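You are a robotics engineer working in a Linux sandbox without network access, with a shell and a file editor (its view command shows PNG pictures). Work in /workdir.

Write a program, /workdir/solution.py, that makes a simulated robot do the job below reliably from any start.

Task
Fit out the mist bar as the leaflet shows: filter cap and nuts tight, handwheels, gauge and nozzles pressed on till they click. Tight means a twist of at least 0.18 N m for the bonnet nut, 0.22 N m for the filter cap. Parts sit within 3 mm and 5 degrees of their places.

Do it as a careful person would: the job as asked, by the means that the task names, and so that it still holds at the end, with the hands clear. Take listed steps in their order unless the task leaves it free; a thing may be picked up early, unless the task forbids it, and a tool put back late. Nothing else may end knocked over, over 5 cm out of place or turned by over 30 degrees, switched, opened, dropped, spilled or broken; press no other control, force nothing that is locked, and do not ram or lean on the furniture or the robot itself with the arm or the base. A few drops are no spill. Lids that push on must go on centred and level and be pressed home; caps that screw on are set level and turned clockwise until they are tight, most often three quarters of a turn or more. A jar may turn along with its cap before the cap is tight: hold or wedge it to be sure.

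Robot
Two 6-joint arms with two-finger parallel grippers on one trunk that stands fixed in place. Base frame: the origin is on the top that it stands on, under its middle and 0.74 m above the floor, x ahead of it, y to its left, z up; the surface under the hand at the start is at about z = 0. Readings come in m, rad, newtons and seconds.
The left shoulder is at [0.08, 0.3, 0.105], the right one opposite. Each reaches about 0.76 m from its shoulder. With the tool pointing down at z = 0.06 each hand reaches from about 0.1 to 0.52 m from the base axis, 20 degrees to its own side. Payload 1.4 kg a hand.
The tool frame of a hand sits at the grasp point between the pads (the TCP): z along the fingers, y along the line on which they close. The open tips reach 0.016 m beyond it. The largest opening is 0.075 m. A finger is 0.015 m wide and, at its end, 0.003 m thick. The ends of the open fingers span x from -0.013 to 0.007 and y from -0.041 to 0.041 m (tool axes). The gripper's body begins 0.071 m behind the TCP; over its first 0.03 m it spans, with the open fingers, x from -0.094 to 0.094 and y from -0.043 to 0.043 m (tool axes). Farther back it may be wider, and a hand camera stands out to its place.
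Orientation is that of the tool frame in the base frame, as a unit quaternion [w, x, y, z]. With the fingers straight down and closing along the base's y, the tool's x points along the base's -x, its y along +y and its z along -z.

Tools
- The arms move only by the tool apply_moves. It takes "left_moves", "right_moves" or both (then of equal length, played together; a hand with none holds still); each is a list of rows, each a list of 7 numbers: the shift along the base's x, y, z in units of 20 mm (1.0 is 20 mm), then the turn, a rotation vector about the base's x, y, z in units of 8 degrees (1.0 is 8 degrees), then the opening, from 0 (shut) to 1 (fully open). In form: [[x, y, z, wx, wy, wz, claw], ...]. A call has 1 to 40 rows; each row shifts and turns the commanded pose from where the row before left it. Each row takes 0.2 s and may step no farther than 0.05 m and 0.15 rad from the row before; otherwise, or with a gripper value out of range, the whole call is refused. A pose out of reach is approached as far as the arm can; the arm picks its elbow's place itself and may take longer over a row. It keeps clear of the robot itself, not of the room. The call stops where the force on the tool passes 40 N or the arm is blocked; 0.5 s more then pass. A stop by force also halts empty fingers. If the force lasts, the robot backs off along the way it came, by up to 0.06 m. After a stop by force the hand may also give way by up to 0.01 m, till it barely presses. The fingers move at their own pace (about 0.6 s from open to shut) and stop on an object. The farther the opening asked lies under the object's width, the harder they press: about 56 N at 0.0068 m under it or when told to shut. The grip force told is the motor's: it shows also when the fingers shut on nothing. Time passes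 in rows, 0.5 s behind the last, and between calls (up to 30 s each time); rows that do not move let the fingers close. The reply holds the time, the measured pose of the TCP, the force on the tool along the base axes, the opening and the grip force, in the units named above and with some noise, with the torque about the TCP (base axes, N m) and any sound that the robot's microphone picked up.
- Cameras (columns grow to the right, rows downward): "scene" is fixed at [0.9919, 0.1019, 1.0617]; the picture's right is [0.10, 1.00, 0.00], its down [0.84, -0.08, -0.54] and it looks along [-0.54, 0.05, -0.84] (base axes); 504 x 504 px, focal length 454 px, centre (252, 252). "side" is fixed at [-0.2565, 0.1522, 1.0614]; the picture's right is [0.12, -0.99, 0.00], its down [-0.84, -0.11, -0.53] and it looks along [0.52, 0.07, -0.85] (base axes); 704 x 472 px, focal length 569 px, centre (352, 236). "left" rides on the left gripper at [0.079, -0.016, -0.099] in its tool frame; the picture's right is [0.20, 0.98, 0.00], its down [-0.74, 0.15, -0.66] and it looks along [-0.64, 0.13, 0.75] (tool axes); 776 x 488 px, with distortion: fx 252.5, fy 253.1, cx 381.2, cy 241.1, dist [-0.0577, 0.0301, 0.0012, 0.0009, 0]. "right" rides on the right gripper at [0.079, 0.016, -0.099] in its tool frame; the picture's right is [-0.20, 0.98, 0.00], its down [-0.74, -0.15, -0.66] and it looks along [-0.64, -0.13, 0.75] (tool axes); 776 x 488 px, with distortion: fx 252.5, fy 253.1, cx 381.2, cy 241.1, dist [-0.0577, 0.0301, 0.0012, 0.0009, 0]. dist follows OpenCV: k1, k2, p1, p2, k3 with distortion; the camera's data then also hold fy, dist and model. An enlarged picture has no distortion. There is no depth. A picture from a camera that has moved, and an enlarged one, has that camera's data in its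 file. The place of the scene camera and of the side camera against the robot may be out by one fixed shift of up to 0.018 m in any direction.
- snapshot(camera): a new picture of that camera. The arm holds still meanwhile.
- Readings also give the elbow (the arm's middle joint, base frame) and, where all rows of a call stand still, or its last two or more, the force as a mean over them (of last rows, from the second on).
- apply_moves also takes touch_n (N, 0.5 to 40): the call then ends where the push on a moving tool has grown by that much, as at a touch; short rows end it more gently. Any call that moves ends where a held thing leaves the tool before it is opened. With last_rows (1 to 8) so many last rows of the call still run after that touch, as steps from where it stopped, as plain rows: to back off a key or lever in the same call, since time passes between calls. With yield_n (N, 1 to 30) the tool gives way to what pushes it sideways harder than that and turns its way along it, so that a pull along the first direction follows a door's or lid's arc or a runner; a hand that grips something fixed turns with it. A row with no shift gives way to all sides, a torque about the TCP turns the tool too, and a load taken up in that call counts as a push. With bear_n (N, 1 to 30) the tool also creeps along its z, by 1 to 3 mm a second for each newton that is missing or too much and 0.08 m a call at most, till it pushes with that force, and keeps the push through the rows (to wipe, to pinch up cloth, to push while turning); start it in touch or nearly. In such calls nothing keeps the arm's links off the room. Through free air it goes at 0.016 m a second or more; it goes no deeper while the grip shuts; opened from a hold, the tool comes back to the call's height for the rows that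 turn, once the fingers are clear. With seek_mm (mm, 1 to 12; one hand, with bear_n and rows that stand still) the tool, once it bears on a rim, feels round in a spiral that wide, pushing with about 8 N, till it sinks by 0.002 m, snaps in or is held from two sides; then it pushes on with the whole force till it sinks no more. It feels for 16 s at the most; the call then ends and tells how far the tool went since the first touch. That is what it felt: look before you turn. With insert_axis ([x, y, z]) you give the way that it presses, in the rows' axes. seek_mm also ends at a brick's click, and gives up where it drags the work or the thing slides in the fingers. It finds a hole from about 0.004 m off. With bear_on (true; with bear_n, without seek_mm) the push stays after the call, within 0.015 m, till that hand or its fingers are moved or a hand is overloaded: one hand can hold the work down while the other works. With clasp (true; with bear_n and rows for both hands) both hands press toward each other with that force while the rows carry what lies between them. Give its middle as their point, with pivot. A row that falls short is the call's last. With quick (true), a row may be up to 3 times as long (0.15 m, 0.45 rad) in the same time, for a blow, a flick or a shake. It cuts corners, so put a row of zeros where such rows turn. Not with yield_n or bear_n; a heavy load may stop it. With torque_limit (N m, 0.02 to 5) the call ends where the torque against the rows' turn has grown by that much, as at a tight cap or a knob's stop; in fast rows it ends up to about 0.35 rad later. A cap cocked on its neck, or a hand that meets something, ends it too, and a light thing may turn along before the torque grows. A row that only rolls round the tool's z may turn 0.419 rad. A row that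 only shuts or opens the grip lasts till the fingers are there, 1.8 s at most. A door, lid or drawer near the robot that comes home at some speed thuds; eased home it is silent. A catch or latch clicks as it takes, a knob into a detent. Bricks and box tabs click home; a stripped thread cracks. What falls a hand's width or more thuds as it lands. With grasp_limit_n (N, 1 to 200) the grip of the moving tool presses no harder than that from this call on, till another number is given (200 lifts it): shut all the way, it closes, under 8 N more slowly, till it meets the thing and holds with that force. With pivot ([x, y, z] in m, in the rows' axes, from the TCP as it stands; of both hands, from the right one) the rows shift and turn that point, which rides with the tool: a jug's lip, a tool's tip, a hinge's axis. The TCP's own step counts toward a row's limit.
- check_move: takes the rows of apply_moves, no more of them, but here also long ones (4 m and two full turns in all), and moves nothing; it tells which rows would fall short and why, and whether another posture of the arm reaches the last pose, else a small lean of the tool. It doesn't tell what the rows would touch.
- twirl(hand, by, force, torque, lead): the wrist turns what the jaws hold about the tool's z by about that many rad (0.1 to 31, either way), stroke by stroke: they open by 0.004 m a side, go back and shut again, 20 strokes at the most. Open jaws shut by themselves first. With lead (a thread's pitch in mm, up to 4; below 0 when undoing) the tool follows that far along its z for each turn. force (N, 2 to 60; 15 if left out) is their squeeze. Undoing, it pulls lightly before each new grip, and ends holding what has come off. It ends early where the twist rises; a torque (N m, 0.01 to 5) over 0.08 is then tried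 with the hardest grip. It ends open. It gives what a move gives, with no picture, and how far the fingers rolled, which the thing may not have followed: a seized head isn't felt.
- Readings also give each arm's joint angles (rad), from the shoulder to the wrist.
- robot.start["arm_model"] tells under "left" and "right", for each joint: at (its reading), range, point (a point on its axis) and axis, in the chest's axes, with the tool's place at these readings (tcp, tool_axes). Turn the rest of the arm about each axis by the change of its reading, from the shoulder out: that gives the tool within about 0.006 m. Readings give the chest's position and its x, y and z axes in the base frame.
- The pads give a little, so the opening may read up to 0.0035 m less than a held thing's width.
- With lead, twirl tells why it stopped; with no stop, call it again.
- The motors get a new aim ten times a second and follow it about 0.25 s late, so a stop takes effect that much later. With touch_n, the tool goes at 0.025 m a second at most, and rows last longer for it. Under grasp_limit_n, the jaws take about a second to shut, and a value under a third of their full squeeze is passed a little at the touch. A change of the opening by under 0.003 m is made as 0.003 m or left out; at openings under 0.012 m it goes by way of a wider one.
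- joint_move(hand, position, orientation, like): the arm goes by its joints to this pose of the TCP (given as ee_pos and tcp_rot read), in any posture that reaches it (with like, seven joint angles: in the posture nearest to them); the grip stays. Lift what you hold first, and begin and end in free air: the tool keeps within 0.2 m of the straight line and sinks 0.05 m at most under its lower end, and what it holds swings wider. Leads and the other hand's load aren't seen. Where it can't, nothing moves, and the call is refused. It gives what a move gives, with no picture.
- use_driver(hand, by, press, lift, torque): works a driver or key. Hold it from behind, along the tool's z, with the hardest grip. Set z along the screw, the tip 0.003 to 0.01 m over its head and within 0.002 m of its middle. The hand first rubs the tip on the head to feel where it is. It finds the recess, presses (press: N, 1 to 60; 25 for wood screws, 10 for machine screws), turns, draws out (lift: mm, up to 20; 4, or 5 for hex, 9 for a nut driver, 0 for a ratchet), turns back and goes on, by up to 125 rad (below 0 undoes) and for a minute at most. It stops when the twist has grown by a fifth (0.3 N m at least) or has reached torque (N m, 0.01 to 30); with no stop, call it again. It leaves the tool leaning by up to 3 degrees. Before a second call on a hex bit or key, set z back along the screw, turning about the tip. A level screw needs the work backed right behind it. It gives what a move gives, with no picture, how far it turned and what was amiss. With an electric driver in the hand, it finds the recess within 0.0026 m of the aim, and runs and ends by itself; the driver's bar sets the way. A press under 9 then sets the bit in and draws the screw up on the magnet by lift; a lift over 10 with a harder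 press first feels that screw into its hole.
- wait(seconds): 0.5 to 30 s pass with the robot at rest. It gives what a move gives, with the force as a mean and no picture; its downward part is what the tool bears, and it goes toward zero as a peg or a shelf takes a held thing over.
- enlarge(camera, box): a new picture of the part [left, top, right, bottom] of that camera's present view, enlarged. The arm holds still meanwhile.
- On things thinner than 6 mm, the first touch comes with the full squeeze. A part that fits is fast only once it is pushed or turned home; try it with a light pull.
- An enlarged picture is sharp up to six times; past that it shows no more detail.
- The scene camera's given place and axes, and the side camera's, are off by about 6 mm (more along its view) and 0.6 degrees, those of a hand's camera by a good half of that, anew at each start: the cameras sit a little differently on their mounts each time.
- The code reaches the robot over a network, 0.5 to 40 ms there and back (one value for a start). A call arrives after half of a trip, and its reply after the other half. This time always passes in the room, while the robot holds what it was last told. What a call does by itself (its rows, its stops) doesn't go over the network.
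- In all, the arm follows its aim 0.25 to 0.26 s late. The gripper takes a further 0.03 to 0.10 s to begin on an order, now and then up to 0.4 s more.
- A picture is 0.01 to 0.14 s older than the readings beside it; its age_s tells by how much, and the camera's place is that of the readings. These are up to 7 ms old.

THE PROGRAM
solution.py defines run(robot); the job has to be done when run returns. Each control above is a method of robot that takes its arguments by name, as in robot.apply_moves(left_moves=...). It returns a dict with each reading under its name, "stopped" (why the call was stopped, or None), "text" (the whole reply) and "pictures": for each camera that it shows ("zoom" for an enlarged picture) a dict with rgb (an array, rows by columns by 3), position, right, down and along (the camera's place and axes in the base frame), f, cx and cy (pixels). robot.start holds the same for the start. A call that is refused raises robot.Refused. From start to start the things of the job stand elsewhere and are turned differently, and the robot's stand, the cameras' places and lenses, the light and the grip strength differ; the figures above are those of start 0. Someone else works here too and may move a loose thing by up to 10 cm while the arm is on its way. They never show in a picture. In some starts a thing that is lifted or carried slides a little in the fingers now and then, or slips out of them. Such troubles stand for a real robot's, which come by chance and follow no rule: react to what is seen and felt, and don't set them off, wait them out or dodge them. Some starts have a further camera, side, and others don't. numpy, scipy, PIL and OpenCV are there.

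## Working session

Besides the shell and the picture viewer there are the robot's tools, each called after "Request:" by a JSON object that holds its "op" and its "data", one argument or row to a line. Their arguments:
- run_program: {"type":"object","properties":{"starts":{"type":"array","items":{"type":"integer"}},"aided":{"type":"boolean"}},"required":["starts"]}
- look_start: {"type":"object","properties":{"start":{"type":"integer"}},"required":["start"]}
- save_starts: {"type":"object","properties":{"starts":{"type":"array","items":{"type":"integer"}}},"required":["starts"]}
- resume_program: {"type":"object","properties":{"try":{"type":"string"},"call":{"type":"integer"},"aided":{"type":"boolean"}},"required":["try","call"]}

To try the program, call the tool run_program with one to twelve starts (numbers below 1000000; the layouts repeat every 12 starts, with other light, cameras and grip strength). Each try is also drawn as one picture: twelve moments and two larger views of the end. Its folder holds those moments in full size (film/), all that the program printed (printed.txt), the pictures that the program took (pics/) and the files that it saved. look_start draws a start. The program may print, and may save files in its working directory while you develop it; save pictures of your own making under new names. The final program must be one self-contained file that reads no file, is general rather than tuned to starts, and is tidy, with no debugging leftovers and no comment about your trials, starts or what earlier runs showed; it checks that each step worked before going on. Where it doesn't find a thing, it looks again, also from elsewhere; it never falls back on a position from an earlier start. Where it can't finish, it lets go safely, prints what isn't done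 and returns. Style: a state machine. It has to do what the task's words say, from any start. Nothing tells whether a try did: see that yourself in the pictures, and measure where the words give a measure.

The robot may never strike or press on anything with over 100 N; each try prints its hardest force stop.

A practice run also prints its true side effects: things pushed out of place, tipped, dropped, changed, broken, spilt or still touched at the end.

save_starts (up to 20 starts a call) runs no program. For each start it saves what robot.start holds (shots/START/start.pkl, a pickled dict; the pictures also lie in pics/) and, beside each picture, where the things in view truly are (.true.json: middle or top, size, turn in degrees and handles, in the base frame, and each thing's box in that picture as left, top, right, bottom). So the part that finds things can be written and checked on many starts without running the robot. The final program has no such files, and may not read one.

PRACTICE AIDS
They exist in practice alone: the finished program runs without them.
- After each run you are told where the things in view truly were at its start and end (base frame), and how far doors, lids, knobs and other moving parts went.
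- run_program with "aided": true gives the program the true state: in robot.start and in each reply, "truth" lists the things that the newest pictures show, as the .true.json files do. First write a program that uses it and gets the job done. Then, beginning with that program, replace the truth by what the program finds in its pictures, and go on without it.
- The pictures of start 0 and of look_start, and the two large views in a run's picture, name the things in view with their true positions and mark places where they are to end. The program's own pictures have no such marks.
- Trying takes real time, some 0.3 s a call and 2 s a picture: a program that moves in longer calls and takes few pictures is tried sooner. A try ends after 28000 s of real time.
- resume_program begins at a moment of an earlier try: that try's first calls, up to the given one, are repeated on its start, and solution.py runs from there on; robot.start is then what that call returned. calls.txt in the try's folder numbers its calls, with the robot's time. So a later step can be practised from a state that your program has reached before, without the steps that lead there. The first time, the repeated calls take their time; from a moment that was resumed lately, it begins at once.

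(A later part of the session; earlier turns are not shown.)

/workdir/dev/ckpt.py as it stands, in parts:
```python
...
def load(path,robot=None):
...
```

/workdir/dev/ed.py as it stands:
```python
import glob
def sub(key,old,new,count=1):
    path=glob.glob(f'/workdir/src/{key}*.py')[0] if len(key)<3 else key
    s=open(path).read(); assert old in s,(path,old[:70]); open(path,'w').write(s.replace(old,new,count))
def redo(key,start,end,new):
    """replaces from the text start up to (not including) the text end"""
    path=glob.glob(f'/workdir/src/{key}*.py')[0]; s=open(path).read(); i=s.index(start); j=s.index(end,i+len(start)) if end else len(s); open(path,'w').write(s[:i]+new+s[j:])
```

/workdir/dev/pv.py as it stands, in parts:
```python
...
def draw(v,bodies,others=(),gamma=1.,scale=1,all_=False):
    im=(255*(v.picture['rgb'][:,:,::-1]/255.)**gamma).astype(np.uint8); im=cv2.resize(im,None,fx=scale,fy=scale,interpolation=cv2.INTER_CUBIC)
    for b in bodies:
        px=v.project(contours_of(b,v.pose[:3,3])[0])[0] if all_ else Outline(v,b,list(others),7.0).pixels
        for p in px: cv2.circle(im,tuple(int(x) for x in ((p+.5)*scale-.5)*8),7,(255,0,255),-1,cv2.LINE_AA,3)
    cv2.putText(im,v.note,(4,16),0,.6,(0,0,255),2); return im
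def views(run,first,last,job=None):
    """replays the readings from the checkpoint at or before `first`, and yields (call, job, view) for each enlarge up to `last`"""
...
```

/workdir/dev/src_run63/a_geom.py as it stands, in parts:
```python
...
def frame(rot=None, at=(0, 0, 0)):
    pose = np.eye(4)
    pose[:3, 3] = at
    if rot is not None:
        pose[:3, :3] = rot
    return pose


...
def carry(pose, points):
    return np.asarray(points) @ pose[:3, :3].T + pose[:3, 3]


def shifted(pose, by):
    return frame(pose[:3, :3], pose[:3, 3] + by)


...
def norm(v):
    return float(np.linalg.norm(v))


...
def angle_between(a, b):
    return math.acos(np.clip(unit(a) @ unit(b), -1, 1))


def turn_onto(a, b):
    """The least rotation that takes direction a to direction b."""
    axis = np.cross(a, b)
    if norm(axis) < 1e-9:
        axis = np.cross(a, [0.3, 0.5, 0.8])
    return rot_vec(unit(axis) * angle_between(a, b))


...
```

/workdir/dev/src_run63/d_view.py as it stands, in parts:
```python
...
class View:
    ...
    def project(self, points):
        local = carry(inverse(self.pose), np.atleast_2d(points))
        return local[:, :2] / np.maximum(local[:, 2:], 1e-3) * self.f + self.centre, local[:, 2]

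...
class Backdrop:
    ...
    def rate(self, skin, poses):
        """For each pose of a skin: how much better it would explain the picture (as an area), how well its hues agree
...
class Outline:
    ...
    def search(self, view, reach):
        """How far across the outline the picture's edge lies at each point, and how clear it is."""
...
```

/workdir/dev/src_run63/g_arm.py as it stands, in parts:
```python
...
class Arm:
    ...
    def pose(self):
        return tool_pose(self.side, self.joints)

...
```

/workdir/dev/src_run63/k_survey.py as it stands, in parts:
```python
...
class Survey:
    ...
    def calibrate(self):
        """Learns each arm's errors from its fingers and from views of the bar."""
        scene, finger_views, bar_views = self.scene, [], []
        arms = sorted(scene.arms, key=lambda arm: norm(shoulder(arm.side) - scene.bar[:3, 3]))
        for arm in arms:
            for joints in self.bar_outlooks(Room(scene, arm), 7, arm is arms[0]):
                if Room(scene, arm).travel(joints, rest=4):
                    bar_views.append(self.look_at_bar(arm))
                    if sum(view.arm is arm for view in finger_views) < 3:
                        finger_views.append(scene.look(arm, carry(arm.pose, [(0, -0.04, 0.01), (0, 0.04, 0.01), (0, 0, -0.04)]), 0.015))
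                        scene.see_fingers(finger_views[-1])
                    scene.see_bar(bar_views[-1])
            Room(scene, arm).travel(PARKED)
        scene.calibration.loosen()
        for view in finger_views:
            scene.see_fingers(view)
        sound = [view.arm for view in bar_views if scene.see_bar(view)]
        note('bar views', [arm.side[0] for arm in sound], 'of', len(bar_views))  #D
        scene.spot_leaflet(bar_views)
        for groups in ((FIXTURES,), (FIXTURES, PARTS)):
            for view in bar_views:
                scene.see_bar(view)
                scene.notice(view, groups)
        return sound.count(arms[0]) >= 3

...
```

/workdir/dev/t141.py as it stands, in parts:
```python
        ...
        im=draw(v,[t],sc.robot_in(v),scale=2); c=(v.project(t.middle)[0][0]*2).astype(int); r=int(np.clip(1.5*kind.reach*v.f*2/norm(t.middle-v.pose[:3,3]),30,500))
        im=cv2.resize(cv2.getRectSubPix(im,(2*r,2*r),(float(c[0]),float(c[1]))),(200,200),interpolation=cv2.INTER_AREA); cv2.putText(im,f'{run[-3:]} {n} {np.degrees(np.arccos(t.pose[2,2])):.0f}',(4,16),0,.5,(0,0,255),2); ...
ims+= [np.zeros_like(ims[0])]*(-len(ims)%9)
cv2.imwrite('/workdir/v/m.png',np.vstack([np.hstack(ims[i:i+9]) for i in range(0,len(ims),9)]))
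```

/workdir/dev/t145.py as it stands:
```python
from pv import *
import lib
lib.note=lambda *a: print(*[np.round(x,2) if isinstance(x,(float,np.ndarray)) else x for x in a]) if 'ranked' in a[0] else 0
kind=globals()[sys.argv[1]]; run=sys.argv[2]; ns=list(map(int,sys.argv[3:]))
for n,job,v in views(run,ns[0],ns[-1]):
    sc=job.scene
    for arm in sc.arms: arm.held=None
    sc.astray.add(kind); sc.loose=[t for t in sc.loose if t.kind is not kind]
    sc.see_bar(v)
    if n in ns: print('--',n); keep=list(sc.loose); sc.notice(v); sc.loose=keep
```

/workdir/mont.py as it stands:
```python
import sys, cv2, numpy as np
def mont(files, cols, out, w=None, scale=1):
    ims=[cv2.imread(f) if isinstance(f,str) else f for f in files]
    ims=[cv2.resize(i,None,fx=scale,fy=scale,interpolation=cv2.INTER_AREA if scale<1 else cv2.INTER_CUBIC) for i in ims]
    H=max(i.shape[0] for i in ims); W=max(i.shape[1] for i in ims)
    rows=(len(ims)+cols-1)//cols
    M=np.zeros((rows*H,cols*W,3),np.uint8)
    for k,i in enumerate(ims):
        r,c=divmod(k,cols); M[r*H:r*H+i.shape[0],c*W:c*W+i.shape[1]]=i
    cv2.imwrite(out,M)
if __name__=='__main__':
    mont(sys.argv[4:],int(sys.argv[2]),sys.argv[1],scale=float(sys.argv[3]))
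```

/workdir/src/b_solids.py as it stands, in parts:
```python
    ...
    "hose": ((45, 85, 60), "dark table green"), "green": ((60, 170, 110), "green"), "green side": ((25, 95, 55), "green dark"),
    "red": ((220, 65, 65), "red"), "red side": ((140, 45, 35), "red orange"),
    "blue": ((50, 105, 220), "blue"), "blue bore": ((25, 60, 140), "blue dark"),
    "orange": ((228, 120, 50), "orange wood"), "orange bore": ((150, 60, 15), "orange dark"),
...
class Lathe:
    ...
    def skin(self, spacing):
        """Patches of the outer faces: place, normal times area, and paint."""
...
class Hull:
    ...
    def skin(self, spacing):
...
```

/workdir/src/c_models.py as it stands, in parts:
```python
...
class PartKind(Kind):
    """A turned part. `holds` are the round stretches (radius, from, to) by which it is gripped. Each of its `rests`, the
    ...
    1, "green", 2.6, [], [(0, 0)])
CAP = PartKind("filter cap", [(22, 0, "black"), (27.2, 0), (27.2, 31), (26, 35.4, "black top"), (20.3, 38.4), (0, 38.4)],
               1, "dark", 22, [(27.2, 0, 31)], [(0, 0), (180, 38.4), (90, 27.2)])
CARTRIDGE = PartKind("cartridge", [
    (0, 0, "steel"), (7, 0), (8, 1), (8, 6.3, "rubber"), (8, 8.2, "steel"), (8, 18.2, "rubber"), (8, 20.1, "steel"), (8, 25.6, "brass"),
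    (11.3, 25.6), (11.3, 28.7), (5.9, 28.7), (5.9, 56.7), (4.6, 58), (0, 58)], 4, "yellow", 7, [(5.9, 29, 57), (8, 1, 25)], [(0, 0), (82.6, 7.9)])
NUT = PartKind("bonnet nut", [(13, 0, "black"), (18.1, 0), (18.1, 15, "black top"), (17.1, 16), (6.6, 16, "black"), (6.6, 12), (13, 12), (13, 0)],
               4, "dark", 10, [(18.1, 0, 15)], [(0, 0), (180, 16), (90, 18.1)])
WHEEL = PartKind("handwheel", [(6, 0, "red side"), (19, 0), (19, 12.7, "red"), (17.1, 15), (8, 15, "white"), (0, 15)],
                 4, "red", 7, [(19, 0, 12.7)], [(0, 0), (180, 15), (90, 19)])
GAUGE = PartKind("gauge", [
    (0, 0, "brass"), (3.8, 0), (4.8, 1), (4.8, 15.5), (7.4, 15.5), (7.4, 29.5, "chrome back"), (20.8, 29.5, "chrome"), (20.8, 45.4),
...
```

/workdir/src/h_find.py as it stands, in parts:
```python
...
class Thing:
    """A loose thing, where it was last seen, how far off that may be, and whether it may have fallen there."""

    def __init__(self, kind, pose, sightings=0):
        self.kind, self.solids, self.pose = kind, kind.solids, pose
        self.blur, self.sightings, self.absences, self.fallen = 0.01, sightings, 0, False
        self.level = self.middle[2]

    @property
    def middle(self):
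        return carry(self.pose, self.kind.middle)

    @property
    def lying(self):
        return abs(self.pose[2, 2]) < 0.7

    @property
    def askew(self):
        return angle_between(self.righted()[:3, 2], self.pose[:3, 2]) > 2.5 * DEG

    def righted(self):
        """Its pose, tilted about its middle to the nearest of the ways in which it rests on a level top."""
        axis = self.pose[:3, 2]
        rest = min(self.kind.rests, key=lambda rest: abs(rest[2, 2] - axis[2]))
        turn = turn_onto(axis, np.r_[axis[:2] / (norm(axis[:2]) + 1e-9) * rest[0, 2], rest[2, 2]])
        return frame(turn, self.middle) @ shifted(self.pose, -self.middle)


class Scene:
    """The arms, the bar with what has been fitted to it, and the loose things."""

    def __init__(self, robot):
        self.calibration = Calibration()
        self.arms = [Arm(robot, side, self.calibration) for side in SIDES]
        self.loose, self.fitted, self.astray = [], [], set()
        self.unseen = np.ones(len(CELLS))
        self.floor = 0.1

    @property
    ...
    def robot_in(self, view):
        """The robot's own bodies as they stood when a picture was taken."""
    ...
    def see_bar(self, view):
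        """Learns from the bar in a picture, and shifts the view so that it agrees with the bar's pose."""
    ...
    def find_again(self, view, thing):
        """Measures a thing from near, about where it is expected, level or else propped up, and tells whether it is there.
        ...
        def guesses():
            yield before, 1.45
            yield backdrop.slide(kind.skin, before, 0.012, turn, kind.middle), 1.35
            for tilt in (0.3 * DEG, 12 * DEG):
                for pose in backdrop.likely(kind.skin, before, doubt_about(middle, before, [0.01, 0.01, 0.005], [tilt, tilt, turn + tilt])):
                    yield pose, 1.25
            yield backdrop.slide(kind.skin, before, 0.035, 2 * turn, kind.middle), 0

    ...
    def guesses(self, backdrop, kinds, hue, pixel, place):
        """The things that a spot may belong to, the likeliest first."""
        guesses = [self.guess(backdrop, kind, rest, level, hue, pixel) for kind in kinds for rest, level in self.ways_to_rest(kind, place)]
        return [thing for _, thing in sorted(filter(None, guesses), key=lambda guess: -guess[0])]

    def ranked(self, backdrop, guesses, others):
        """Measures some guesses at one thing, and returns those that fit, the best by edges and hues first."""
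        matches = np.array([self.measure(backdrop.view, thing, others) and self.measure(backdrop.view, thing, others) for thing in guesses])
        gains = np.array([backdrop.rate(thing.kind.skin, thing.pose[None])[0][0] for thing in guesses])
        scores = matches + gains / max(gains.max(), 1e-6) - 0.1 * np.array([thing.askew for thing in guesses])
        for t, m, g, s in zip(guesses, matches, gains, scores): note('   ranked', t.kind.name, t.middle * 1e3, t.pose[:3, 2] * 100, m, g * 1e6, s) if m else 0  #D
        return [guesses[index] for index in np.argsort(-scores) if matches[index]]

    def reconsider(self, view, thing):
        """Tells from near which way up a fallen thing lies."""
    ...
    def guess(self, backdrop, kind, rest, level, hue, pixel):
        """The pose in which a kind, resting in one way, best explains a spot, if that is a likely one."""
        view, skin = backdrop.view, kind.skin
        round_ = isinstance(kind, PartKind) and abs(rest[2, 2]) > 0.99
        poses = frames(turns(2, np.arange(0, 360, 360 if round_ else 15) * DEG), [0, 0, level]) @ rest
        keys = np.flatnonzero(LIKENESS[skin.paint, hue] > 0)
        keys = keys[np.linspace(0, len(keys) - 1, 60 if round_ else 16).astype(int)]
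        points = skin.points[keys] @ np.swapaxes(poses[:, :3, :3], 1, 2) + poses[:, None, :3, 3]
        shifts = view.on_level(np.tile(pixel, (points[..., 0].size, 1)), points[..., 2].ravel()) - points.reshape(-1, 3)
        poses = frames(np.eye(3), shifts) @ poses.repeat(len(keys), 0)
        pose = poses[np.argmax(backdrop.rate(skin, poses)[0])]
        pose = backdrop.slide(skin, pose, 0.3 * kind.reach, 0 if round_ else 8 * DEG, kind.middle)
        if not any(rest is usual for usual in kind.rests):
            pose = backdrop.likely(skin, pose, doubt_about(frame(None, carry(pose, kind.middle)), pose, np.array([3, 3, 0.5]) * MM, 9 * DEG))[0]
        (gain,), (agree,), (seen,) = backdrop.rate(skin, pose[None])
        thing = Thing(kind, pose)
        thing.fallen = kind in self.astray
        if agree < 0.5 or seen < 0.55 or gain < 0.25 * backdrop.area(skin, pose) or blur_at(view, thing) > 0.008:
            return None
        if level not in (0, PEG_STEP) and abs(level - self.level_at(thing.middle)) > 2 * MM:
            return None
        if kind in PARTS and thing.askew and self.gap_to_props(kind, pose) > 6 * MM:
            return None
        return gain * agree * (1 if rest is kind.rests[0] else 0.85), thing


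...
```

```bash
cd /workdir/dev; cat > e1.py <<'EOF'
from ed import *
sub('b','''"red side": ((140, 45, 35), "red orange"),
''','''"red side": ((140, 45, 35), "red orange"), "red bore": ((85, 25, 25), "red dark"),
''')
sub('c','''WHEEL = PartKind("handwheel", [(6, 0, "red side"), (19, 0), (19, 12.7, "red"), (17.1, 15), (8, 15, "white"), (0, 15)],
                 4, "red", 7, [(19, 0, 12.7)], [(0, 0), (180, 15), (90, 19)])''',
'''WHEEL = PartKind("handwheel", [
    (0, 10.5, "red bore"), (6.2, 10.5), (6.2, 1.2), (7.2, 0, "red"), (19, 0, "red side"), (19, 12.7, "red"), (17.1, 15), (8, 15, "white"),
    (0, 15)], 4, "red", 7, [(19, 0, 12.7)], [(0, 0), (180, 15), (90, 19)])''')
redo('h','''    def righted(self):''','''

class Scene:''','''    @property
    def rest(self):
        """The nearest of the ways in which it rests on a level top."""
        return min(self.kind.rests, key=lambda rest: abs(rest[2, 2] - self.pose[2, 2]))

    def righted(self):
        """Its pose, tilted about its middle to that rest."""
        axis = self.pose[:3, 2]
        turn = turn_onto(axis, np.r_[axis[:2] / (norm(axis[:2]) + 1e-9) * self.rest[0, 2], self.rest[2, 2]])
        return frame(turn, self.middle) @ shifted(self.pose, -self.middle)
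''')
sub('h','''        thing.fallen = kind in self.astray
''','''        thing.fallen, thing.level = kind in self.astray, level + carry(thing.rest, kind.middle)[2]
''')
sub('h','''        gains = np.array([backdrop.rate(thing.kind.skin, thing.pose[None])[0][0] for thing in guesses])
''','''        gains = np.array([backdrop.rate(thing.kind.skin, thing.pose[None])[0][0] for thing in guesses])
        gains /= [norm(carry(thing.pose, thing.kind.skin.points.mean(0)) - backdrop.view.pose[:3, 3]) ** 2 for thing in guesses]
''')
sub('h',"m, g * 1e6, s)","m, g * 1e4, s)")
EOF
python e1.py; python t145.py WHEEL 063_start107 1068 1071 1077 1083 1088 1102 1137 1142 1146 1170 1175 1177 1181; python t145.py GAUGE 058_start95 1071 1073 1075 1081
```

```text
-- 1068
   ranked handwheel [328.38 -74.02   7.5 ] [   0.18   -0.05 -100.  ] 0.86 48.93 1.66
   ranked handwheel [328.41 -73.36   7.5 ] [   0.16   -0.04 -100.  ] 0.75 50.06 1.57
   ranked handwheel [331.89 -74.89   7.5 ] [ -0.23   0.02 100.  ] 0.79 47.17 1.56
   ranked handwheel [312.41 -68.07  18.8 ] [  -0.07    0.04 -100.  ] 0.9 61.21 1.9
   ranked handwheel [332.1  -74.52   7.5 ] [ -0.21   0.03 100.  ] 0.76 45.43 1.5
   ranked handwheel [315.17 -69.22  18.8 ] [  0.06  -0.04 100.  ] 0.8 52.96 1.66
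   ranked handwheel [328.52 -73.97   7.5 ] [   0.21   -0.06 -100.  ] 0.86 48.86 1.65
   ranked handwheel [313.83 -69.53  19.  ] [ 68.16 -73.17   0.02] 0.4 51.33 1.24
   ranked handwheel [332.18 -74.41   7.5 ] [ -0.18   0.06 100.  ] 0.74 46.3 1.49
   ranked handwheel [332.02 -74.35   7.5 ] [ -0.17   0.07 100.  ] 0.73 45.85 1.48
   ranked handwheel [327.95 -74.25   7.5 ] [   0.14   -0.03 -100.  ] 0.84 50.32 1.67
-- 1071
   ranked handwheel [321.01 -73.28   7.5 ] [   0.07   -0.05 -100.  ] 0.68 71.23 1.63
   ranked handwheel [321.05 -73.23   7.5 ] [   0.08   -0.06 -100.  ] 0.65 70.78 1.59
   ranked handwheel [312.86 -68.82  18.8 ] [  -0.19    0.13 -100.  ] 0.89 74.75 1.89
   ranked handwheel [321.06 -73.09   7.5 ] [   0.07   -0.07 -100.  ] 0.66 68.05 1.57
   ranked handwheel [321.03 -73.22   7.5 ] [   0.07   -0.07 -100.  ] 0.68 69.91 1.62
   ranked handwheel [323.29 -73.72   7.5 ] [ -0.18   0.12 100.  ] 0.6 61.14 1.42
   ranked handwheel [314.35 -69.65  18.8 ] [  0.16  -0.1  100.  ] 0.72 65.92 1.61
   ranked handwheel [323.29 -73.73   7.5 ] [ -0.17   0.12 100.  ] 0.58 61.79 1.41
   ranked handwheel [323.44 -73.51   7.5 ] [ -0.15   0.14 100.  ] 0.57 60.82 1.39
   ranked handwheel [323.3  -73.74   7.5 ] [ -0.17   0.11 100.  ] 0.6 61.21 1.42
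-- 1077
   ranked handwheel [319.5  -96.49   7.61] [  -0.11   -0.29 -100.  ] 0.41 52.91 0.92
-- 1083
   ranked handwheel [317.18 -58.31   7.5 ] [   0.07    0.22 -100.  ] 0.75 64.6 1.54
   ranked handwheel [317.03 -58.41   7.5 ] [   0.08    0.2  -100.  ] 0.75 64.99 1.54
   ranked handwheel [317.31 -58.48   7.5 ] [   0.09    0.19 -100.  ] 0.72 64.06 1.5
   ranked handwheel [312.92 -68.76  18.8 ] [  -0.03   -0.09 -100.  ] 0.9 80.76 1.88
   ranked handwheel [317.25 -58.24   7.5 ] [   0.09    0.2  -100.  ] 0.71 63.03 1.47
   ranked handwheel [313.54 -66.92  18.8 ] [  0.01   0.05 100.  ] 0.76 72.33 1.64
   ranked handwheel [318.13 -55.31   7.5 ] [ -0.07  -0.2  100.  ] 0.65 59.37 1.37
   ranked handwheel [318.26 -55.27   7.5 ] [ -0.04  -0.19 100.  ] 0.65 57.4 1.35
   ranked handwheel [318.4  -55.53   7.5 ] [ -0.03  -0.24 100.  ] 0.68 57.89 1.38
   ranked handwheel [317.88 -55.27   7.5 ] [ -0.07  -0.22 100.  ] 0.65 58.1 1.35
-- 1088
-- 1102
-- 1137
   ranked handwheel [313.62 -79.17   7.5 ] [   0.01   -0.66 -100.  ] 0.45 37.19 1.42
   ranked handwheel [313.64 -79.14   7.5 ] [  -0.04   -0.67 -100.  ] 0.46 36.3 1.41
   ranked handwheel [313.17 -81.42   7.5 ] [ -0.19   0.48 100.  ] 0.48 33.21 1.34
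   ranked handwheel [313.89 -68.96  18.8 ] [  -0.      0.36 -100.  ] 0.56 36.6 1.51
   ranked handwheel [313.22 -81.4    7.5 ] [ -0.15   0.53 100.  ] 0.48 34.21 1.37
   ranked handwheel [313.74 -78.56   7.89] [ -2.44  -1.06 -99.96] 0.54 35.61 1.47
   ranked handwheel [313.18 -81.42   7.5 ] [ -0.19   0.48 100.  ] 0.48 35.04 1.4
   ranked handwheel [313.56 -79.18   7.5 ] [   0.01   -0.67 -100.  ] 0.43 34.77 1.34
   ranked handwheel [313.59 -70.75  18.8 ] [  0.38  -0.3  100.  ] 0.52 26.42 1.2
   ranked handwheel [313.04 -81.39   7.5 ] [ -0.27   0.51 100.  ] 0.48 33.6 1.35
-- 1142
   ranked handwheel [313.14 -69.37  18.8 ] [  -0.1     0.03 -100.  ] 0.65 308.07 1.64
   ranked handwheel [313.39 -67.99  18.8 ] [  0.05  -0.24 100.  ] 0.53 265.42 1.38
-- 1146
   ranked handwheel [315.86 -63.7    8.78] [ -2.25   8.6  -99.6 ] 0.5 282.03 1.3
   ranked handwheel [313.09 -69.27  18.8 ] [  -0.03   -0.01 -100.  ] 0.69 311.66 1.67
   ranked handwheel [313.6  -68.01  18.8 ] [  0.01  -0.18 100.  ] 0.59 265.75 1.43
-- 1170
   ranked handwheel [ 315.92 -470.06    7.5 ] [  -0.43   -0.23 -100.  ] 0.7 306.07 1.7
   ranked handwheel [ 316.72 -469.1     7.5 ] [  0.41   0.14 100.  ] 0.61 264.7 1.47
-- 1175
   ranked handwheel [ 315.7  -469.65    7.5 ] [  -0.04    0.04 -100.  ] 0.61 265.17 1.61
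   ranked handwheel [ 315.46 -469.44    7.5 ] [  0.08  -0.03 100.  ] 0.49 221.64 1.33
-- 1177
   ranked handwheel [ 315.76 -469.42    7.5 ] [  -0.06    0.04 -100.  ] 0.6 262.71 1.6
   ranked handwheel [ 315.43 -469.21    7.5 ] [  0.1   -0.01 100.  ] 0.5 219.74 1.33
-- 1181
   ranked handwheel [ 317.17 -469.32    7.5 ] [  -0.11    0.05 -100.  ] 0.51 268.86 1.51
   ranked handwheel [ 316.48 -470.73    7.5 ] [  0.06  -0.03 100.  ] 0.45 225.26 1.28
-- 1071
   ranked gauge [ 190.53 -102.26   15.34] [-54.78 -68.22  48.43] 0.51 47.19 1.2
-- 1073
   ranked gauge [ 194.14 -103.71   15.34] [-67.37 -55.92  48.32] 0.43 45.71 1.43
-- 1075
   ranked gauge [ 163.31 -112.34   15.34] [-24.27  84.04  48.45] 0.43 18.32 1.43
-- 1081
   ranked gauge [ 171.09 -121.98   23.4 ] [  0.17  -0.01 100.  ] 0.63 258.04 1.63
   ranked gauge [ 177.67 -146.35   15.34] [-4.58 87.25 48.65] 0.53 237.23 1.45
```

```bash
cd /workdir/dev; cat > e1.py <<'EOF'
from ed import *
sub('l','''            scene.see_bar(view)
            found = scene.find_again(view, thing)
''','''            scene.see_bar(view)
            if thing.fallen and count == 0:
                scene.reconsider(view, thing)
            found = scene.find_again(view, thing)
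''')
EOF
python e1.py; ls ../runs/063_start96 | head -30; cat drive.py | head -80
cat > t146.py <<'EOF'
"""reconsider on ordinary first aim views: t146 RUN ..."""
from pv import *
import copy
for run in sys.argv[1:]:
  fs=sorted(glob.glob(f'/workdir/runs/{run}/c*_aim.pkl'))
  for f in fs:
    k=int(re.search(r'c(\d+)_',f.split('/')[-1]).group(1)); job=ckpt.load(f,Fake)[0]
    for n,job,v in views(run,k+1,k+1,job):
        sc=job.scene; th=job.move.thing; sc.see_bar(v); sc.astray.add(th.kind)
        for t in sc.loose: t.fallen=False
        a=copy.copy(th); v0=copy.copy(v); t0=time.time()
        sc.reconsider(v,th); dt=time.time()-t0; lv=th.level; f1=sc.find_again(v,th); p1=th.pose; m1=th.middle
        th.pose,th.level=a.pose,a.level; f0=sc.find_again(v0,th)
        ang=np.degrees(angle_between(p1[:3,2],th.pose[:3,2])); d=norm(m1-th.middle)*1e3
        print(run,n,th.kind.name,f0,f1,'dt',round(dt,1),'ang',round(ang),'d',round(d,1),'level',round(a.level*1e3,1),round(lv*1e3,1),'<<<<' if ang>8 or d>3 or f0!=f1 else '',flush=True)
EOF
(python t146.py 063_start96 063_start97 > /tmp/a.txt 2>&1 &) ; python t146.py 063_start98 063_start99; sleep 5; cat /tmp/a.txt
```

```text
c0000_look_round.pkl
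c0072_approach.pkl
c0072_choose.pkl
c0072_rescue.pkl
c0076_aim.pkl
c0077_reach.pkl
c0082_grasp.pkl
c0085_bring.pkl
c0087_align.pkl
c0088_enter.pkl
c0104_push_home.pkl
c0113_release.pkl
c0116_inspect.pkl
c0117_accept.pkl
c0117_approach.pkl
c0117_choose.pkl
c0120_aim.pkl
c0121_reach_ring.pkl
c0133_grasp.pkl
c0136_bring.pkl
c0138_align.pkl
c0141_lay_ring.pkl
c0155_inspect_ring.pkl
c0156_accept.pkl
c0156_approach.pkl
c0156_choose.pkl
c0159_aim.pkl
c0160_reach.pkl
c0170_grasp.pkl
c0173_bring.pkl
"""Practice driver: checkpoints and logs around the state machine."""
import lib,ckpt,time,traceback,os,glob
from lib import *
from spy import Spy,keep_view
def drive(robot,resume=None,stop=None,setup=None,views=False):
    R=Spy(robot); DBG.spy=R; DBG.log=open('log.txt','w'); t0=time.time(); store=[]; crashes=0
    if resume:
        job,name,R.n=ckpt.load(resume,R)
        for a in job.scene.arms:
            if a.side+'_ee_pos' in robot.start: a.take(robot.start)
    else: job,name=Job(R),'look_round'
    if views:
        look=lib.Scene.look
        def look2(s,arm,points=None,*a,**k):
            v=look(s,arm,points,*a,**k); keep_view(v,'full' if points is None else 'zoom',store,s); store[-1]['n']=R.n; return v
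        lib.Scene.look=look2
    if setup: name=setup(job) or name
    state=getattr(job,name)
    try:
        while state:
            name=state.__name__; ckpt.save((job,name,R.n),f'c{R.n:04d}_{name}.pkl'); note('>',name)
            if stop and stop(job,name): break
            try: state=state()
            except robot.Refused as e:
                note('REFUSED',str(e)[:300],traceback.format_exc()[-700:]); state=job.choose if job.may('refusal',4) else None
            except (KeyError,AttributeError,TypeError,ValueError,IndexError,NameError,AssertionError,ZeroDivisionError,np.linalg.LinAlgError):
                note('CRASH',traceback.format_exc()); print('CRASH',traceback.format_exc()[-300:]); crashes+=1
                state=job.choose if crashes<4 else None
    except Exception:
        note(traceback.format_exc()); print(traceback.format_exc()[-600:])
    finally:
        note('real',round(time.time()-t0),'robot',round(R.spent),'cpu',round(time.process_time()))
        pickle.dump(dict(views=store,log=R.log,start=robot.start,state=job.scene.calibration.state),open('log.pkl','wb'))
063_start98 67 filter screen True True dt 0.8 ang 0 d 0.0 level 31.0 31.0 
063_start98 107 sealing ring True True dt 0.4 ang 0 d 8.0 level 31.0 23.0 <<<<
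063_start98 159 filter cap True True dt 0.6 ang 0 d 0.0 level 19.2 19.2 
063_start98 165 filter cap True True dt 0.6 ang 0 d 0.0 level 19.2 19.2 
063_start98 277 cartridge True True dt 0.2 ang 0 d 0.0 level 29.0 29.0 
063_start98 313 cartridge True True dt 0.6 ang 0 d 0.1 level 29.0 29.0 
063_start98 356 cartridge True True dt 0.1 ang 0 d 0.0 level 29.0 29.0 
063_start98 401 cartridge True True dt 0.2 ang 0 d 0.0 level 29.0 29.0 
063_start98 450 bonnet nut True True dt 0.2 ang 180 d 0.0 level 8.0 8.0 <<<<
063_start98 563 bonnet nut True True dt 0.9 ang 180 d 0.2 level 8.0 8.0 <<<<
063_start98 669 bonnet nut True True dt 0.2 ang 90 d 10.5 level 8.0 18.1 <<<<
063_start98 770 bonnet nut True True dt 0.2 ang 0 d 0.0 level 8.0 8.0 
063_start98 883 handwheel True True dt 0.2 ang 0 d 0.0 level 7.5 7.5 
063_start98 916 handwheel True True dt 0.2 ang 0 d 0.0 level 7.5 7.5 
063_start98 949 handwheel True True dt 0.5 ang 0 d 0.0 level 7.5 7.5 
063_start98 986 handwheel True True dt 0.2 ang 0 d 0.1 level 7.5 7.5 
063_start98 1032 gauge True True dt 1.4 ang 0 d 0.0 level 23.4 23.4 
063_start98 1038 gauge True True dt 0.7 ang 0 d 0.0 level 23.4 23.4 
063_start98 1085 blue nozzle True True dt 0.7 ang 0 d 0.1 level 9.1 9.1 
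063_start98 1124 blue nozzle True True dt 0.7 ang 0 d 0.0 level 40.2 40.2 
063_start98 1166 orange nozzle True True dt 0.7 ang 0 d 0.1 level 9.1 9.1 
063_start98 1195 orange nozzle True True dt 0.7 ang 0 d 0.0 level 40.2 40.2 
063_start98 1250 orange nozzle True True dt 0.7 ang 0 d 0.0 level 9.1 9.1 
063_start98 1286 orange nozzle True True dt 0.8 ang 0 d 0.0 level 9.1 9.1 
063_start98 1330 blue nozzle True True dt 0.7 ang 0 d 0.0 level 9.1 9.1 
063_start98 1360 blue nozzle True True dt 0.7 ang 0 d 0.0 level 40.2 40.2 
063_start99 79 filter screen True True dt 0.7 ang 0 d 0.0 level 31.0 31.0 
063_start99 130 sealing ring True True dt 0.6 ang 0 d 0.0 level 31.0 31.0 
063_start99 185 filter cap True True dt 0.6 ang 0 d 0.0 level 19.2 19.2 
063_start99 350 cartridge True True dt 0.5 ang 0 d 0.0 level 29.0 29.0 
063_start99 389 cartridge True True dt 0.5 ang 0 d 0.0 level 29.0 29.0 
063_start99 428 cartridge True True dt 0.2 ang 0 d 0.0 level 29.0 29.0 
063_start99 468 cartridge True True dt 0.2 ang 0 d 0.0 level 29.0 29.0 
063_start99 502 bonnet nut True True dt 0.2 ang 180 d 0.2 level 8.0 8.0 <<<<
063_start99 606 bonnet nut True True dt 0.2 ang 0 d 0.0 level 8.0 8.0 
063_start99 714 bonnet nut True True dt 0.2 ang 0 d 0.0 level 8.0 8.0 
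063_start99 818 bonnet nut True True dt 0.2 ang 0 d 0.0 level 8.0 8.0 
063_start99 941 handwheel True True dt 0.2 ang 0 d 0.0 level 7.5 7.5 
063_start99 974 handwheel True True dt 0.2 ang 0 d 0.0 level 7.5 7.5 
063_start99 1012 handwheel True True dt 0.2 ang 0 d 0.0 level 7.5 7.5 
063_start99 1050 handwheel True True dt 0.2 ang 0 d 0.0 level 7.5 7.5 
063_start99 1084 gauge True True dt 0.7 ang 0 d 0.2 level 23.4 23.4 
063_start99 1123 blue nozzle True True dt 0.9 ang 0 d 0.0 level 9.1 9.1 
063_start99 1164 orange nozzle True True dt 0.8 ang 0 d 0.0 level 9.1 9.1 
063_start99 1208 orange nozzle True True dt 0.9 ang 0 d 0.0 level 9.1 9.1 
063_start99 1233 orange nozzle True True dt 0.8 ang 0 d 0.0 level 40.2 40.2 
063_start99 1287 blue nozzle True True dt 0.7 ang 0 d 0.0 level 9.1 9.1 
063_start99 1326 blue nozzle True True dt 0.7 ang 0 d 2.9 level 9.1 9.1 
063_start99 1350 blue nozzle True True dt 0.7 ang 0 d 0.0 level 9.1 9.1 
063_start96 77 filter screen True True dt 0.8 ang 0 d 0.0 level 31.0 31.0 
063_start96 121 sealing ring True True dt 0.4 ang 0 d 0.0 level 31.0 31.0 
063_start96 160 filter cap True True dt 0.6 ang 0 d 0.0 level 19.2 19.2 
063_start96 278 cartridge True True dt 0.6 ang 0 d 0.0 level 29.0 29.0 
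063_start96 320 cartridge True True dt 0.6 ang 0 d 0.0 level 29.0 29.0 
063_start96 362 cartridge True True dt 0.6 ang 0 d 0.0 level 29.0 29.0 
063_start96 395 cartridge True True dt 0.6 ang 0 d 0.0 level 29.0 29.0 
063_start96 434 bonnet nut True True dt 0.2 ang 0 d 0.0 level 8.0 8.0 
063_start96 537 bonnet nut True True dt 0.2 ang 0 d 0.0 level 8.0 8.0 
063_start96 640 bonnet nut True True dt 0.2 ang 180 d 0.0 level 8.0 8.0 <<<<
063_start96 744 bonnet nut True True dt 0.2 ang 0 d 0.0 level 8.0 8.0 
063_start96 852 handwheel True True dt 0.2 ang 0 d 0.0 level 7.5 7.5 
063_start96 886 handwheel True True dt 0.2 ang 0 d 0.0 level 7.5 7.5 
063_start96 926 handwheel True True dt 0.2 ang 0 d 0.0 level 7.5 7.5 
063_start96 966 handwheel True True dt 0.2 ang 0 d 0.0 level 7.5 7.5 
063_start96 1004 gauge True True dt 0.1 ang 0 d 0.0 level 23.4 23.4 
063_start96 1037 gauge True True dt 0.3 ang 0 d 0.0 level 23.4 23.4 
063_start96 1073 blue nozzle True True dt 0.8 ang 0 d 0.1 level 9.1 9.1 
063_start96 1100 blue nozzle True True dt 0.8 ang 0 d 0.1 level 40.2 40.2 
063_start96 1142 orange nozzle True True dt 0.8 ang 0 d 0.1 level 9.1 9.1 
063_start96 1177 orange nozzle True True dt 0.8 ang 0 d 0.0 level 40.2 40.2 
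063_start96 1213 orange nozzle True True dt 0.9 ang 0 d 0.0 level 9.1 9.1 
063_start96 1268 orange nozzle True True dt 0.8 ang 0 d 0.0 level 9.1 9.1 
063_start96 1317 blue nozzle True True dt 0.7 ang 0 d 0.0 level 9.1 9.1 
063_start96 1341 blue nozzle True True dt 0.7 ang 0 d 0.0 level 40.2 40.2 
063_start97 82 handwheel True True dt 0.2 ang 0 d 0.0 level 7.5 7.5 
063_start97 111 filter screen True True dt 0.8 ang 0 d 0.0 level 31.0 31.0 
063_start97 153 sealing ring True True dt 0.7 ang 0 d 0.0 level 31.0 31.0 
063_start97 194 filter cap True True dt 0.6 ang 0 d 0.0 level 19.2 19.2 
063_start97 300 cartridge True True dt 0.1 ang 0 d 0.0 level 29.0 29.0 
063_start97 341 cartridge True True dt 0.2 ang 0 d 0.0 level 29.0 29.0 
063_start97 378 cartridge True True dt 0.2 ang 0 d 0.0 level 29.0 29.0 
063_start97 424 cartridge True True dt 0.2 ang 0 d 0.0 level 29.0 29.0 
063_start97 451 cartridge True True dt 0.2 ang 0 d 0.0 level 29.0 29.0 
063_start97 489 bonnet nut True True dt 0.2 ang 0 d 0.0 level 8.0 8.0 
063_start97 589 bonnet nut True True dt 0.2 ang 0 d 0.0 level 8.0 8.0 
063_start97 687 bonnet nut False False dt 0.1 ang 0 d 0.0 level 8.0 8.0 
063_start97 697 bonnet nut True True dt 0.2 ang 0 d 0.0 level 8.0 8.0 
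063_start97 796 bonnet nut True True dt 0.2 ang 180 d 0.0 level 8.0 8.0 <<<<
063_start97 897 handwheel True True dt 0.5 ang 0 d 0.0 level 7.5 7.5 
063_start97 929 handwheel True True dt 0.2 ang 0 d 0.0 level 7.5 7.5 
063_start97 966 handwheel True True dt 0.5 ang 0 d 0.0 level 7.5 7.5 
063_start97 1000 handwheel True True dt 0.2 ang 0 d 0.0 level 7.5 7.5 
063_start97 1037 gauge True True dt 0.2 ang 0 d 0.0 level 23.4 23.4 
063_start97 1073 blue nozzle True True dt 0.7 ang 0 d 0.0 level 9.1 9.1 
063_start97 1122 orange nozzle True True dt 0.7 ang 0 d 0.0 level 9.1 9.1 
063_start97 1198 blue nozzle True True dt 0.7 ang 0 d 0.2 level 9.1 9.1 
063_start97 1229 blue nozzle True True dt 0.8 ang 0 d 0.0 level 40.2 40.2 
063_start97 1266 orange nozzle True True dt 0.7 ang 0 d 0.0 level 9.1 9.1 
063_start97 1295 orange nozzle True True dt 0.7 ang 0 d 0.0 level 9.1 9.1 
```

```bash
cd /workdir/dev; cat > t147.py <<'EOF'
"""scores of reconsider on aim views of one kind: t147 KIND RUN ..."""
from pv import *
import copy,lib
lib.note=lambda *a: print(*[np.round(x,2) if isinstance(x,(float,np.ndarray)) else x for x in a]) if 'ranked' in a[0] else 0
kind=globals()[sys.argv[1]]; ims=[]
for run in sys.argv[2:]:
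  fs=sorted(glob.glob(f'/workdir/runs/{run}/c*_aim.pkl'))
  for f in fs:
    k=int(re.search(r'c(\d+)_',f.split('/')[-1]).group(1)); job=ckpt.load(f,Fake)[0]
    if job.move.thing.kind is not kind: continue
    for n,job,v in views(run,k+1,k+1,job):
        sc=job.scene; th=job.move.thing; sc.see_bar(v); sc.astray.add(th.kind); print('--',run,n)
        a=copy.copy(th); sc.find_again(copy.copy(v),a); sc.reconsider(v,th)
        for t in (a,th):
            im=draw(v,[t],sc.robot_in(v),gamma=.6,scale=2); c=(v.project(t.middle)[0][0]*2).astype(int); r=int(np.clip(1.3*kind.reach*v.f*2/norm(t.middle-v.pose[:3,3]),30,500))
            im=cv2.resize(cv2.getRectSubPix(im,(2*r,2*r),(float(c[0]),float(c[1]))),(225,225),interpolation=cv2.INTER_AREA); cv2.putText(im,f'{run[-3:]} {n} {np.degrees(np.arccos(t.pose[2,2])):.0f}',(4,16),0,.5,(0,0,255),2); ims.append(im)
ims+= [np.zeros_like(ims[0])]*(-len(ims)%8)
cv2.imwrite('/workdir/v/m.png',np.vstack([np.hstack(ims[i:i+8]) for i in range(0,len(ims),8)]))
EOF
python t147.py NUT 063_start98 063_start99 063_start96
```

```text
-- 063_start98 450
   ranked bonnet nut [326.1  375.73   8.  ] [  0.05   0.18 100.  ] 0.7 234.06 1.66
   ranked bonnet nut [326.1  375.73   8.  ] [  0.05   0.18 100.  ] 0.7 234.06 1.66
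   ranked bonnet nut [326.35 375.06   8.  ] [   0.1    -0.18 -100.  ] 0.68 244.07 1.68
-- 063_start98 563
   ranked bonnet nut [469.35 100.76   8.  ] [  0.35  -0.36 100.  ] 0.69 224.57 1.55
   ranked bonnet nut [469.35 100.76   8.  ] [  0.35  -0.36 100.  ] 0.69 224.56 1.55
   ranked bonnet nut [468.31 101.55   8.  ] [   0.27    0.01 -100.  ] 0.57 242.57 1.5
   ranked bonnet nut [468.25 101.59   8.  ] [   0.22   -0.07 -100.  ] 0.54 234.81 1.44
   ranked bonnet nut [469.34 100.74   8.  ] [  0.34  -0.34 100.  ] 0.69 225.0 1.56
   ranked bonnet nut [469.34 100.74   8.  ] [  0.34  -0.34 100.  ] 0.68 228.87 1.57
   ranked bonnet nut [468.4 101.5   8. ] [   0.24    0.11 -100.  ] 0.57 258.89 1.57
   ranked bonnet nut [469.32 100.74   8.  ] [  0.33  -0.39 100.  ] 0.67 226.15 1.54
-- 063_start98 669
   ranked bonnet nut [123.47 225.99   8.  ] [  0.2    0.02 100.  ] 0.47 154.46 1.4
   ranked bonnet nut [123.47 225.99   8.  ] [  0.2    0.02 100.  ] 0.47 154.46 1.4
   ranked bonnet nut [118.73 227.38  18.1 ] [99.86 -5.27 -0.09] 0.47 166.23 1.47
-- 063_start98 770
   ranked bonnet nut [ 303.1  -247.14    8.  ] [  0.35   0.46 100.  ] 0.78 258.23 1.78
   ranked bonnet nut [ 302.47 -247.84    8.  ] [  -0.14   -0.28 -100.  ] 0.71 257.75 1.71
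-- 063_start99 502
   ranked bonnet nut [341.43 -55.49   8.  ] [  0.01  -0.11 100.  ] 0.6 213.04 1.52
   ranked bonnet nut [341.43 -55.49   8.  ] [  0.01  -0.11 100.  ] 0.6 213.04 1.52
   ranked bonnet nut [341.7 -55.9   8. ] [   0.11    0.05 -100.  ] 0.63 230.43 1.63
-- 063_start99 606
   ranked bonnet nut [ 114.19 -170.16    8.  ] [  0.08  -0.03 100.  ] 0.71 227.36 1.64
   ranked bonnet nut [ 114.19 -170.16    8.  ] [  0.08  -0.03 100.  ] 0.71 227.36 1.64
   ranked bonnet nut [ 113.57 -170.29    8.  ] [  -0.05    0.06 -100.  ] 0.62 225.01 1.53
-- 063_start99 714
   ranked bonnet nut [ 258.4  -638.57    8.  ] [  0.16   0.05 100.  ] 0.66 248.78 1.63
   ranked bonnet nut [ 258.4  -638.57    8.  ] [  0.17   0.05 100.  ] 0.66 248.78 1.63
   ranked bonnet nut [ 257.84 -638.3     8.  ] [  -0.09   -0.09 -100.  ] 0.63 251.02 1.62
-- 063_start99 818
   ranked bonnet nut [ 547.89 -692.2     7.99] [  0.82  -0.29 100.  ] 0.85 284.21 1.85
   ranked bonnet nut [ 547.89 -692.2     7.99] [  0.82  -0.29 100.  ] 0.85 284.21 1.85
   ranked bonnet nut [ 547.18 -691.22    8.  ] [  -0.5     0.11 -100.  ] 0.91 264.58 1.84
-- 063_start96 434
   ranked bonnet nut [292.13 166.82   8.  ] [  0.17   0.19 100.  ] 0.73 245.06 1.68
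   ranked bonnet nut [292.13 166.82   8.  ] [  0.17   0.19 100.  ] 0.73 245.06 1.68
   ranked bonnet nut [291.69 166.09   8.  ] [  -0.03   -0.17 -100.  ] 0.67 258.19 1.67
-- 063_start96 537
   ranked bonnet nut [150.53 -33.16   8.  ] [  0.15   0.42 100.  ] 0.58 197.17 1.46
   ranked bonnet nut [150.58 -33.19   8.  ] [  0.18   0.41 100.  ] 0.58 199.03 1.47
   ranked bonnet nut [151.28 -32.73   8.  ] [  -0.11   -0.03 -100.  ] 0.59 162.63 1.32
-- 063_start96 640
   ranked bonnet nut [220.43 130.34   8.  ] [  0.12   0.06 100.  ] 0.61 198.91 1.52
   ranked bonnet nut [220.43 130.34   8.  ] [  0.13   0.06 100.  ] 0.61 198.91 1.52
   ranked bonnet nut [219.88 129.84   8.  ] [   0.01   -0.04 -100.  ] 0.58 218.23 1.58
-- 063_start96 744
   ranked bonnet nut [136.83 211.22   8.  ] [  0.11   0.09 100.  ] 0.63 208.43 1.63
   ranked bonnet nut [136.83 211.22   8.  ] [  0.11   0.08 100.  ] 0.62 208.43 1.62
   ranked bonnet nut [136.05 211.32   8.  ] [  -0.07   -0.02 -100.  ] 0.64 203.54 1.62
```

View /workdir/v/m.png

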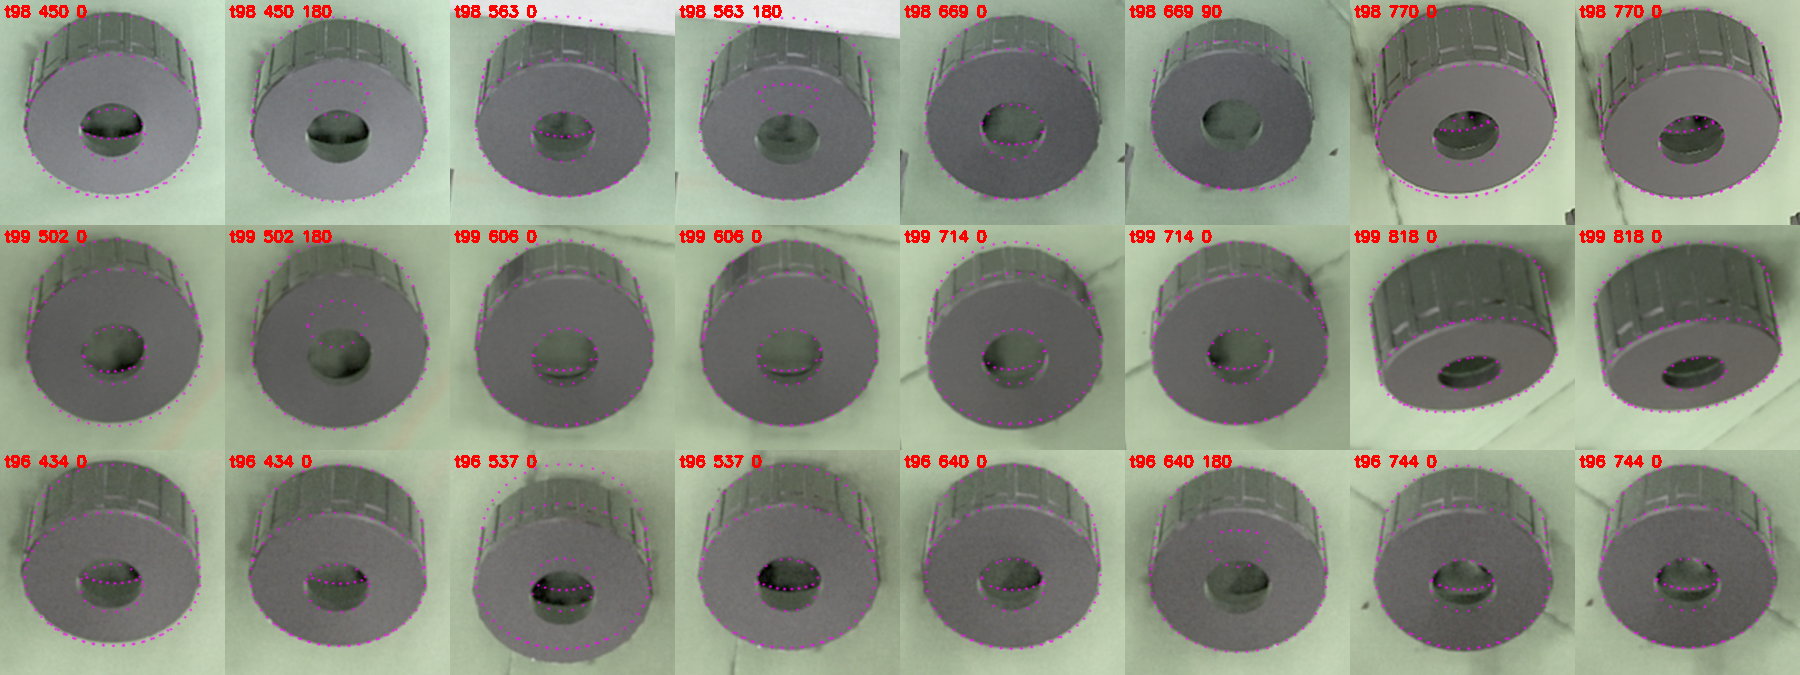

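```bash
cd /workdir/dev; cat > e1.py <<'EOF'
from ed import *
sub('c','''CAP = PartKind("filter cap", [(22, 0, "black"), (27.2, 0), (27.2, 31), (26, 35.4, "black top"), (20.3, 38.4), (0, 38.4)],
               1, "dark", 22, [(27.2, 0, 31)], [(0, 0), (180, 38.4), (90, 27.2)])''',
'''CAP = PartKind("filter cap", [
    (0, 34, "black"), (22, 34), (22, 0, "black top"), (27.2, 0, "black"), (27.2, 31), (26, 35.4, "black top"), (20.3, 38.4), (0, 38.4)],
    1, "dark", 22, [(27.2, 0, 31)], [(0, 0), (180, 38.4), (90, 27.2)])''')
sub('c','''NUT = PartKind("bonnet nut", [(13, 0, "black"), (18.1, 0), (18.1, 15, "black top"), (17.1, 16), (6.6, 16, "black"), (6.6, 12), (13, 12), (13, 0)],
               4, "dark", 10, [(18.1, 0, 15)], [(0, 0), (180, 16), (90, 18.1)])''',
'''NUT = PartKind("bonnet nut", [
    (13, 0, "black top"), (18.1, 0, "black"), (18.1, 15, "black top"), (17.1, 16), (6.6, 16, "black"), (6.6, 12), (13, 12), (13, 0)],
    4, "dark", 10, [(18.1, 0, 15)], [(0, 0), (180, 16), (90, 18.1)])''')
sub('h','''        scores = matches + gains / max(gains.max(), 1e-6) - 0.1 * np.array([thing.askew for thing in guesses])
''','''        scores = matches + gains / max(gains.max(), 1e-6) + 0.1 * np.array([(thing is guesses[0]) - thing.askew for thing in guesses], float)
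''')
sub('h','''(thing is guesses[0]) - thing.askew for thing in guesses], float)''','''int(thing is guesses[0]) - thing.askew for thing in guesses])''')
sub('h','''"""Measures some guesses at one thing, and returns those that fit, the best by edges and hues first."""''',
 '''"""Measures some guesses at one thing, and returns those that fit, the best by edges and hues first. The first guess is favoured."""''')
EOF
python e1.py; cat > /tmp/f.sh <<'EOF'
python t146.py "$@" | grep -E "nut|cap|ring|<<<<" | awk '{n++} /<<<</{print} END{print n" views"}'
EOF
(sh /tmp/f.sh 063_start96 063_start97 063_start100 063_start101 063_start102 063_start103 > /tmp/a.txt 2>&1 &) ; sh /tmp/f.sh 063_start98 063_start99 063_start104 063_start105 063_start106 063_start107; sleep 15; cat /tmp/a.txt
```

```text
063_start98 107 sealing ring True True dt 0.4 ang 0 d 8.0 level 31.0 23.0 <<<<
063_start104 1160 orange nozzle False True dt 0.8 ang 48 d 21.5 level 9.1 9.1 <<<<
063_start105 112 sealing ring True True dt 0.5 ang 0 d 8.0 level 31.0 23.0 <<<<
063_start106 176 filter cap True True dt 0.7 ang 179 d 1.1 level 19.2 19.2 <<<<
063_start107 155 filter cap True True dt 0.7 ang 180 d 2.7 level 19.2 19.2 <<<<
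063_start107 1076 handwheel False False dt 0.6 ang 0 d 3.6 level 18.8 18.8 <<<<
063_start107 1088 handwheel True False dt 0.7 ang 0 d 0.1 level 18.8 18.8 <<<<
063_start107 1142 handwheel True True dt 0.9 ang 90 d 0.7 level 19.0 18.8 <<<<
063_start107 1146 handwheel True True dt 1.0 ang 90 d 0.8 level 19.0 18.8 <<<<
063_start107 1175 handwheel True True dt 0.2 ang 90 d 11.5 level 19.0 7.5 <<<<
063_start107 1181 handwheel True True dt 0.2 ang 180 d 11.6 level 19.0 7.5 <<<<
45 views
063_start100 154 filter cap True True dt 0.7 ang 180 d 1.3 level 19.2 19.2 <<<<
063_start101 460 orange nozzle True True dt 0.8 ang 1 d 5.1 level 9.1 9.1 <<<<
063_start102 106 sealing ring True True dt 0.3 ang 0 d 8.0 level 31.0 23.0 <<<<
40 views
```

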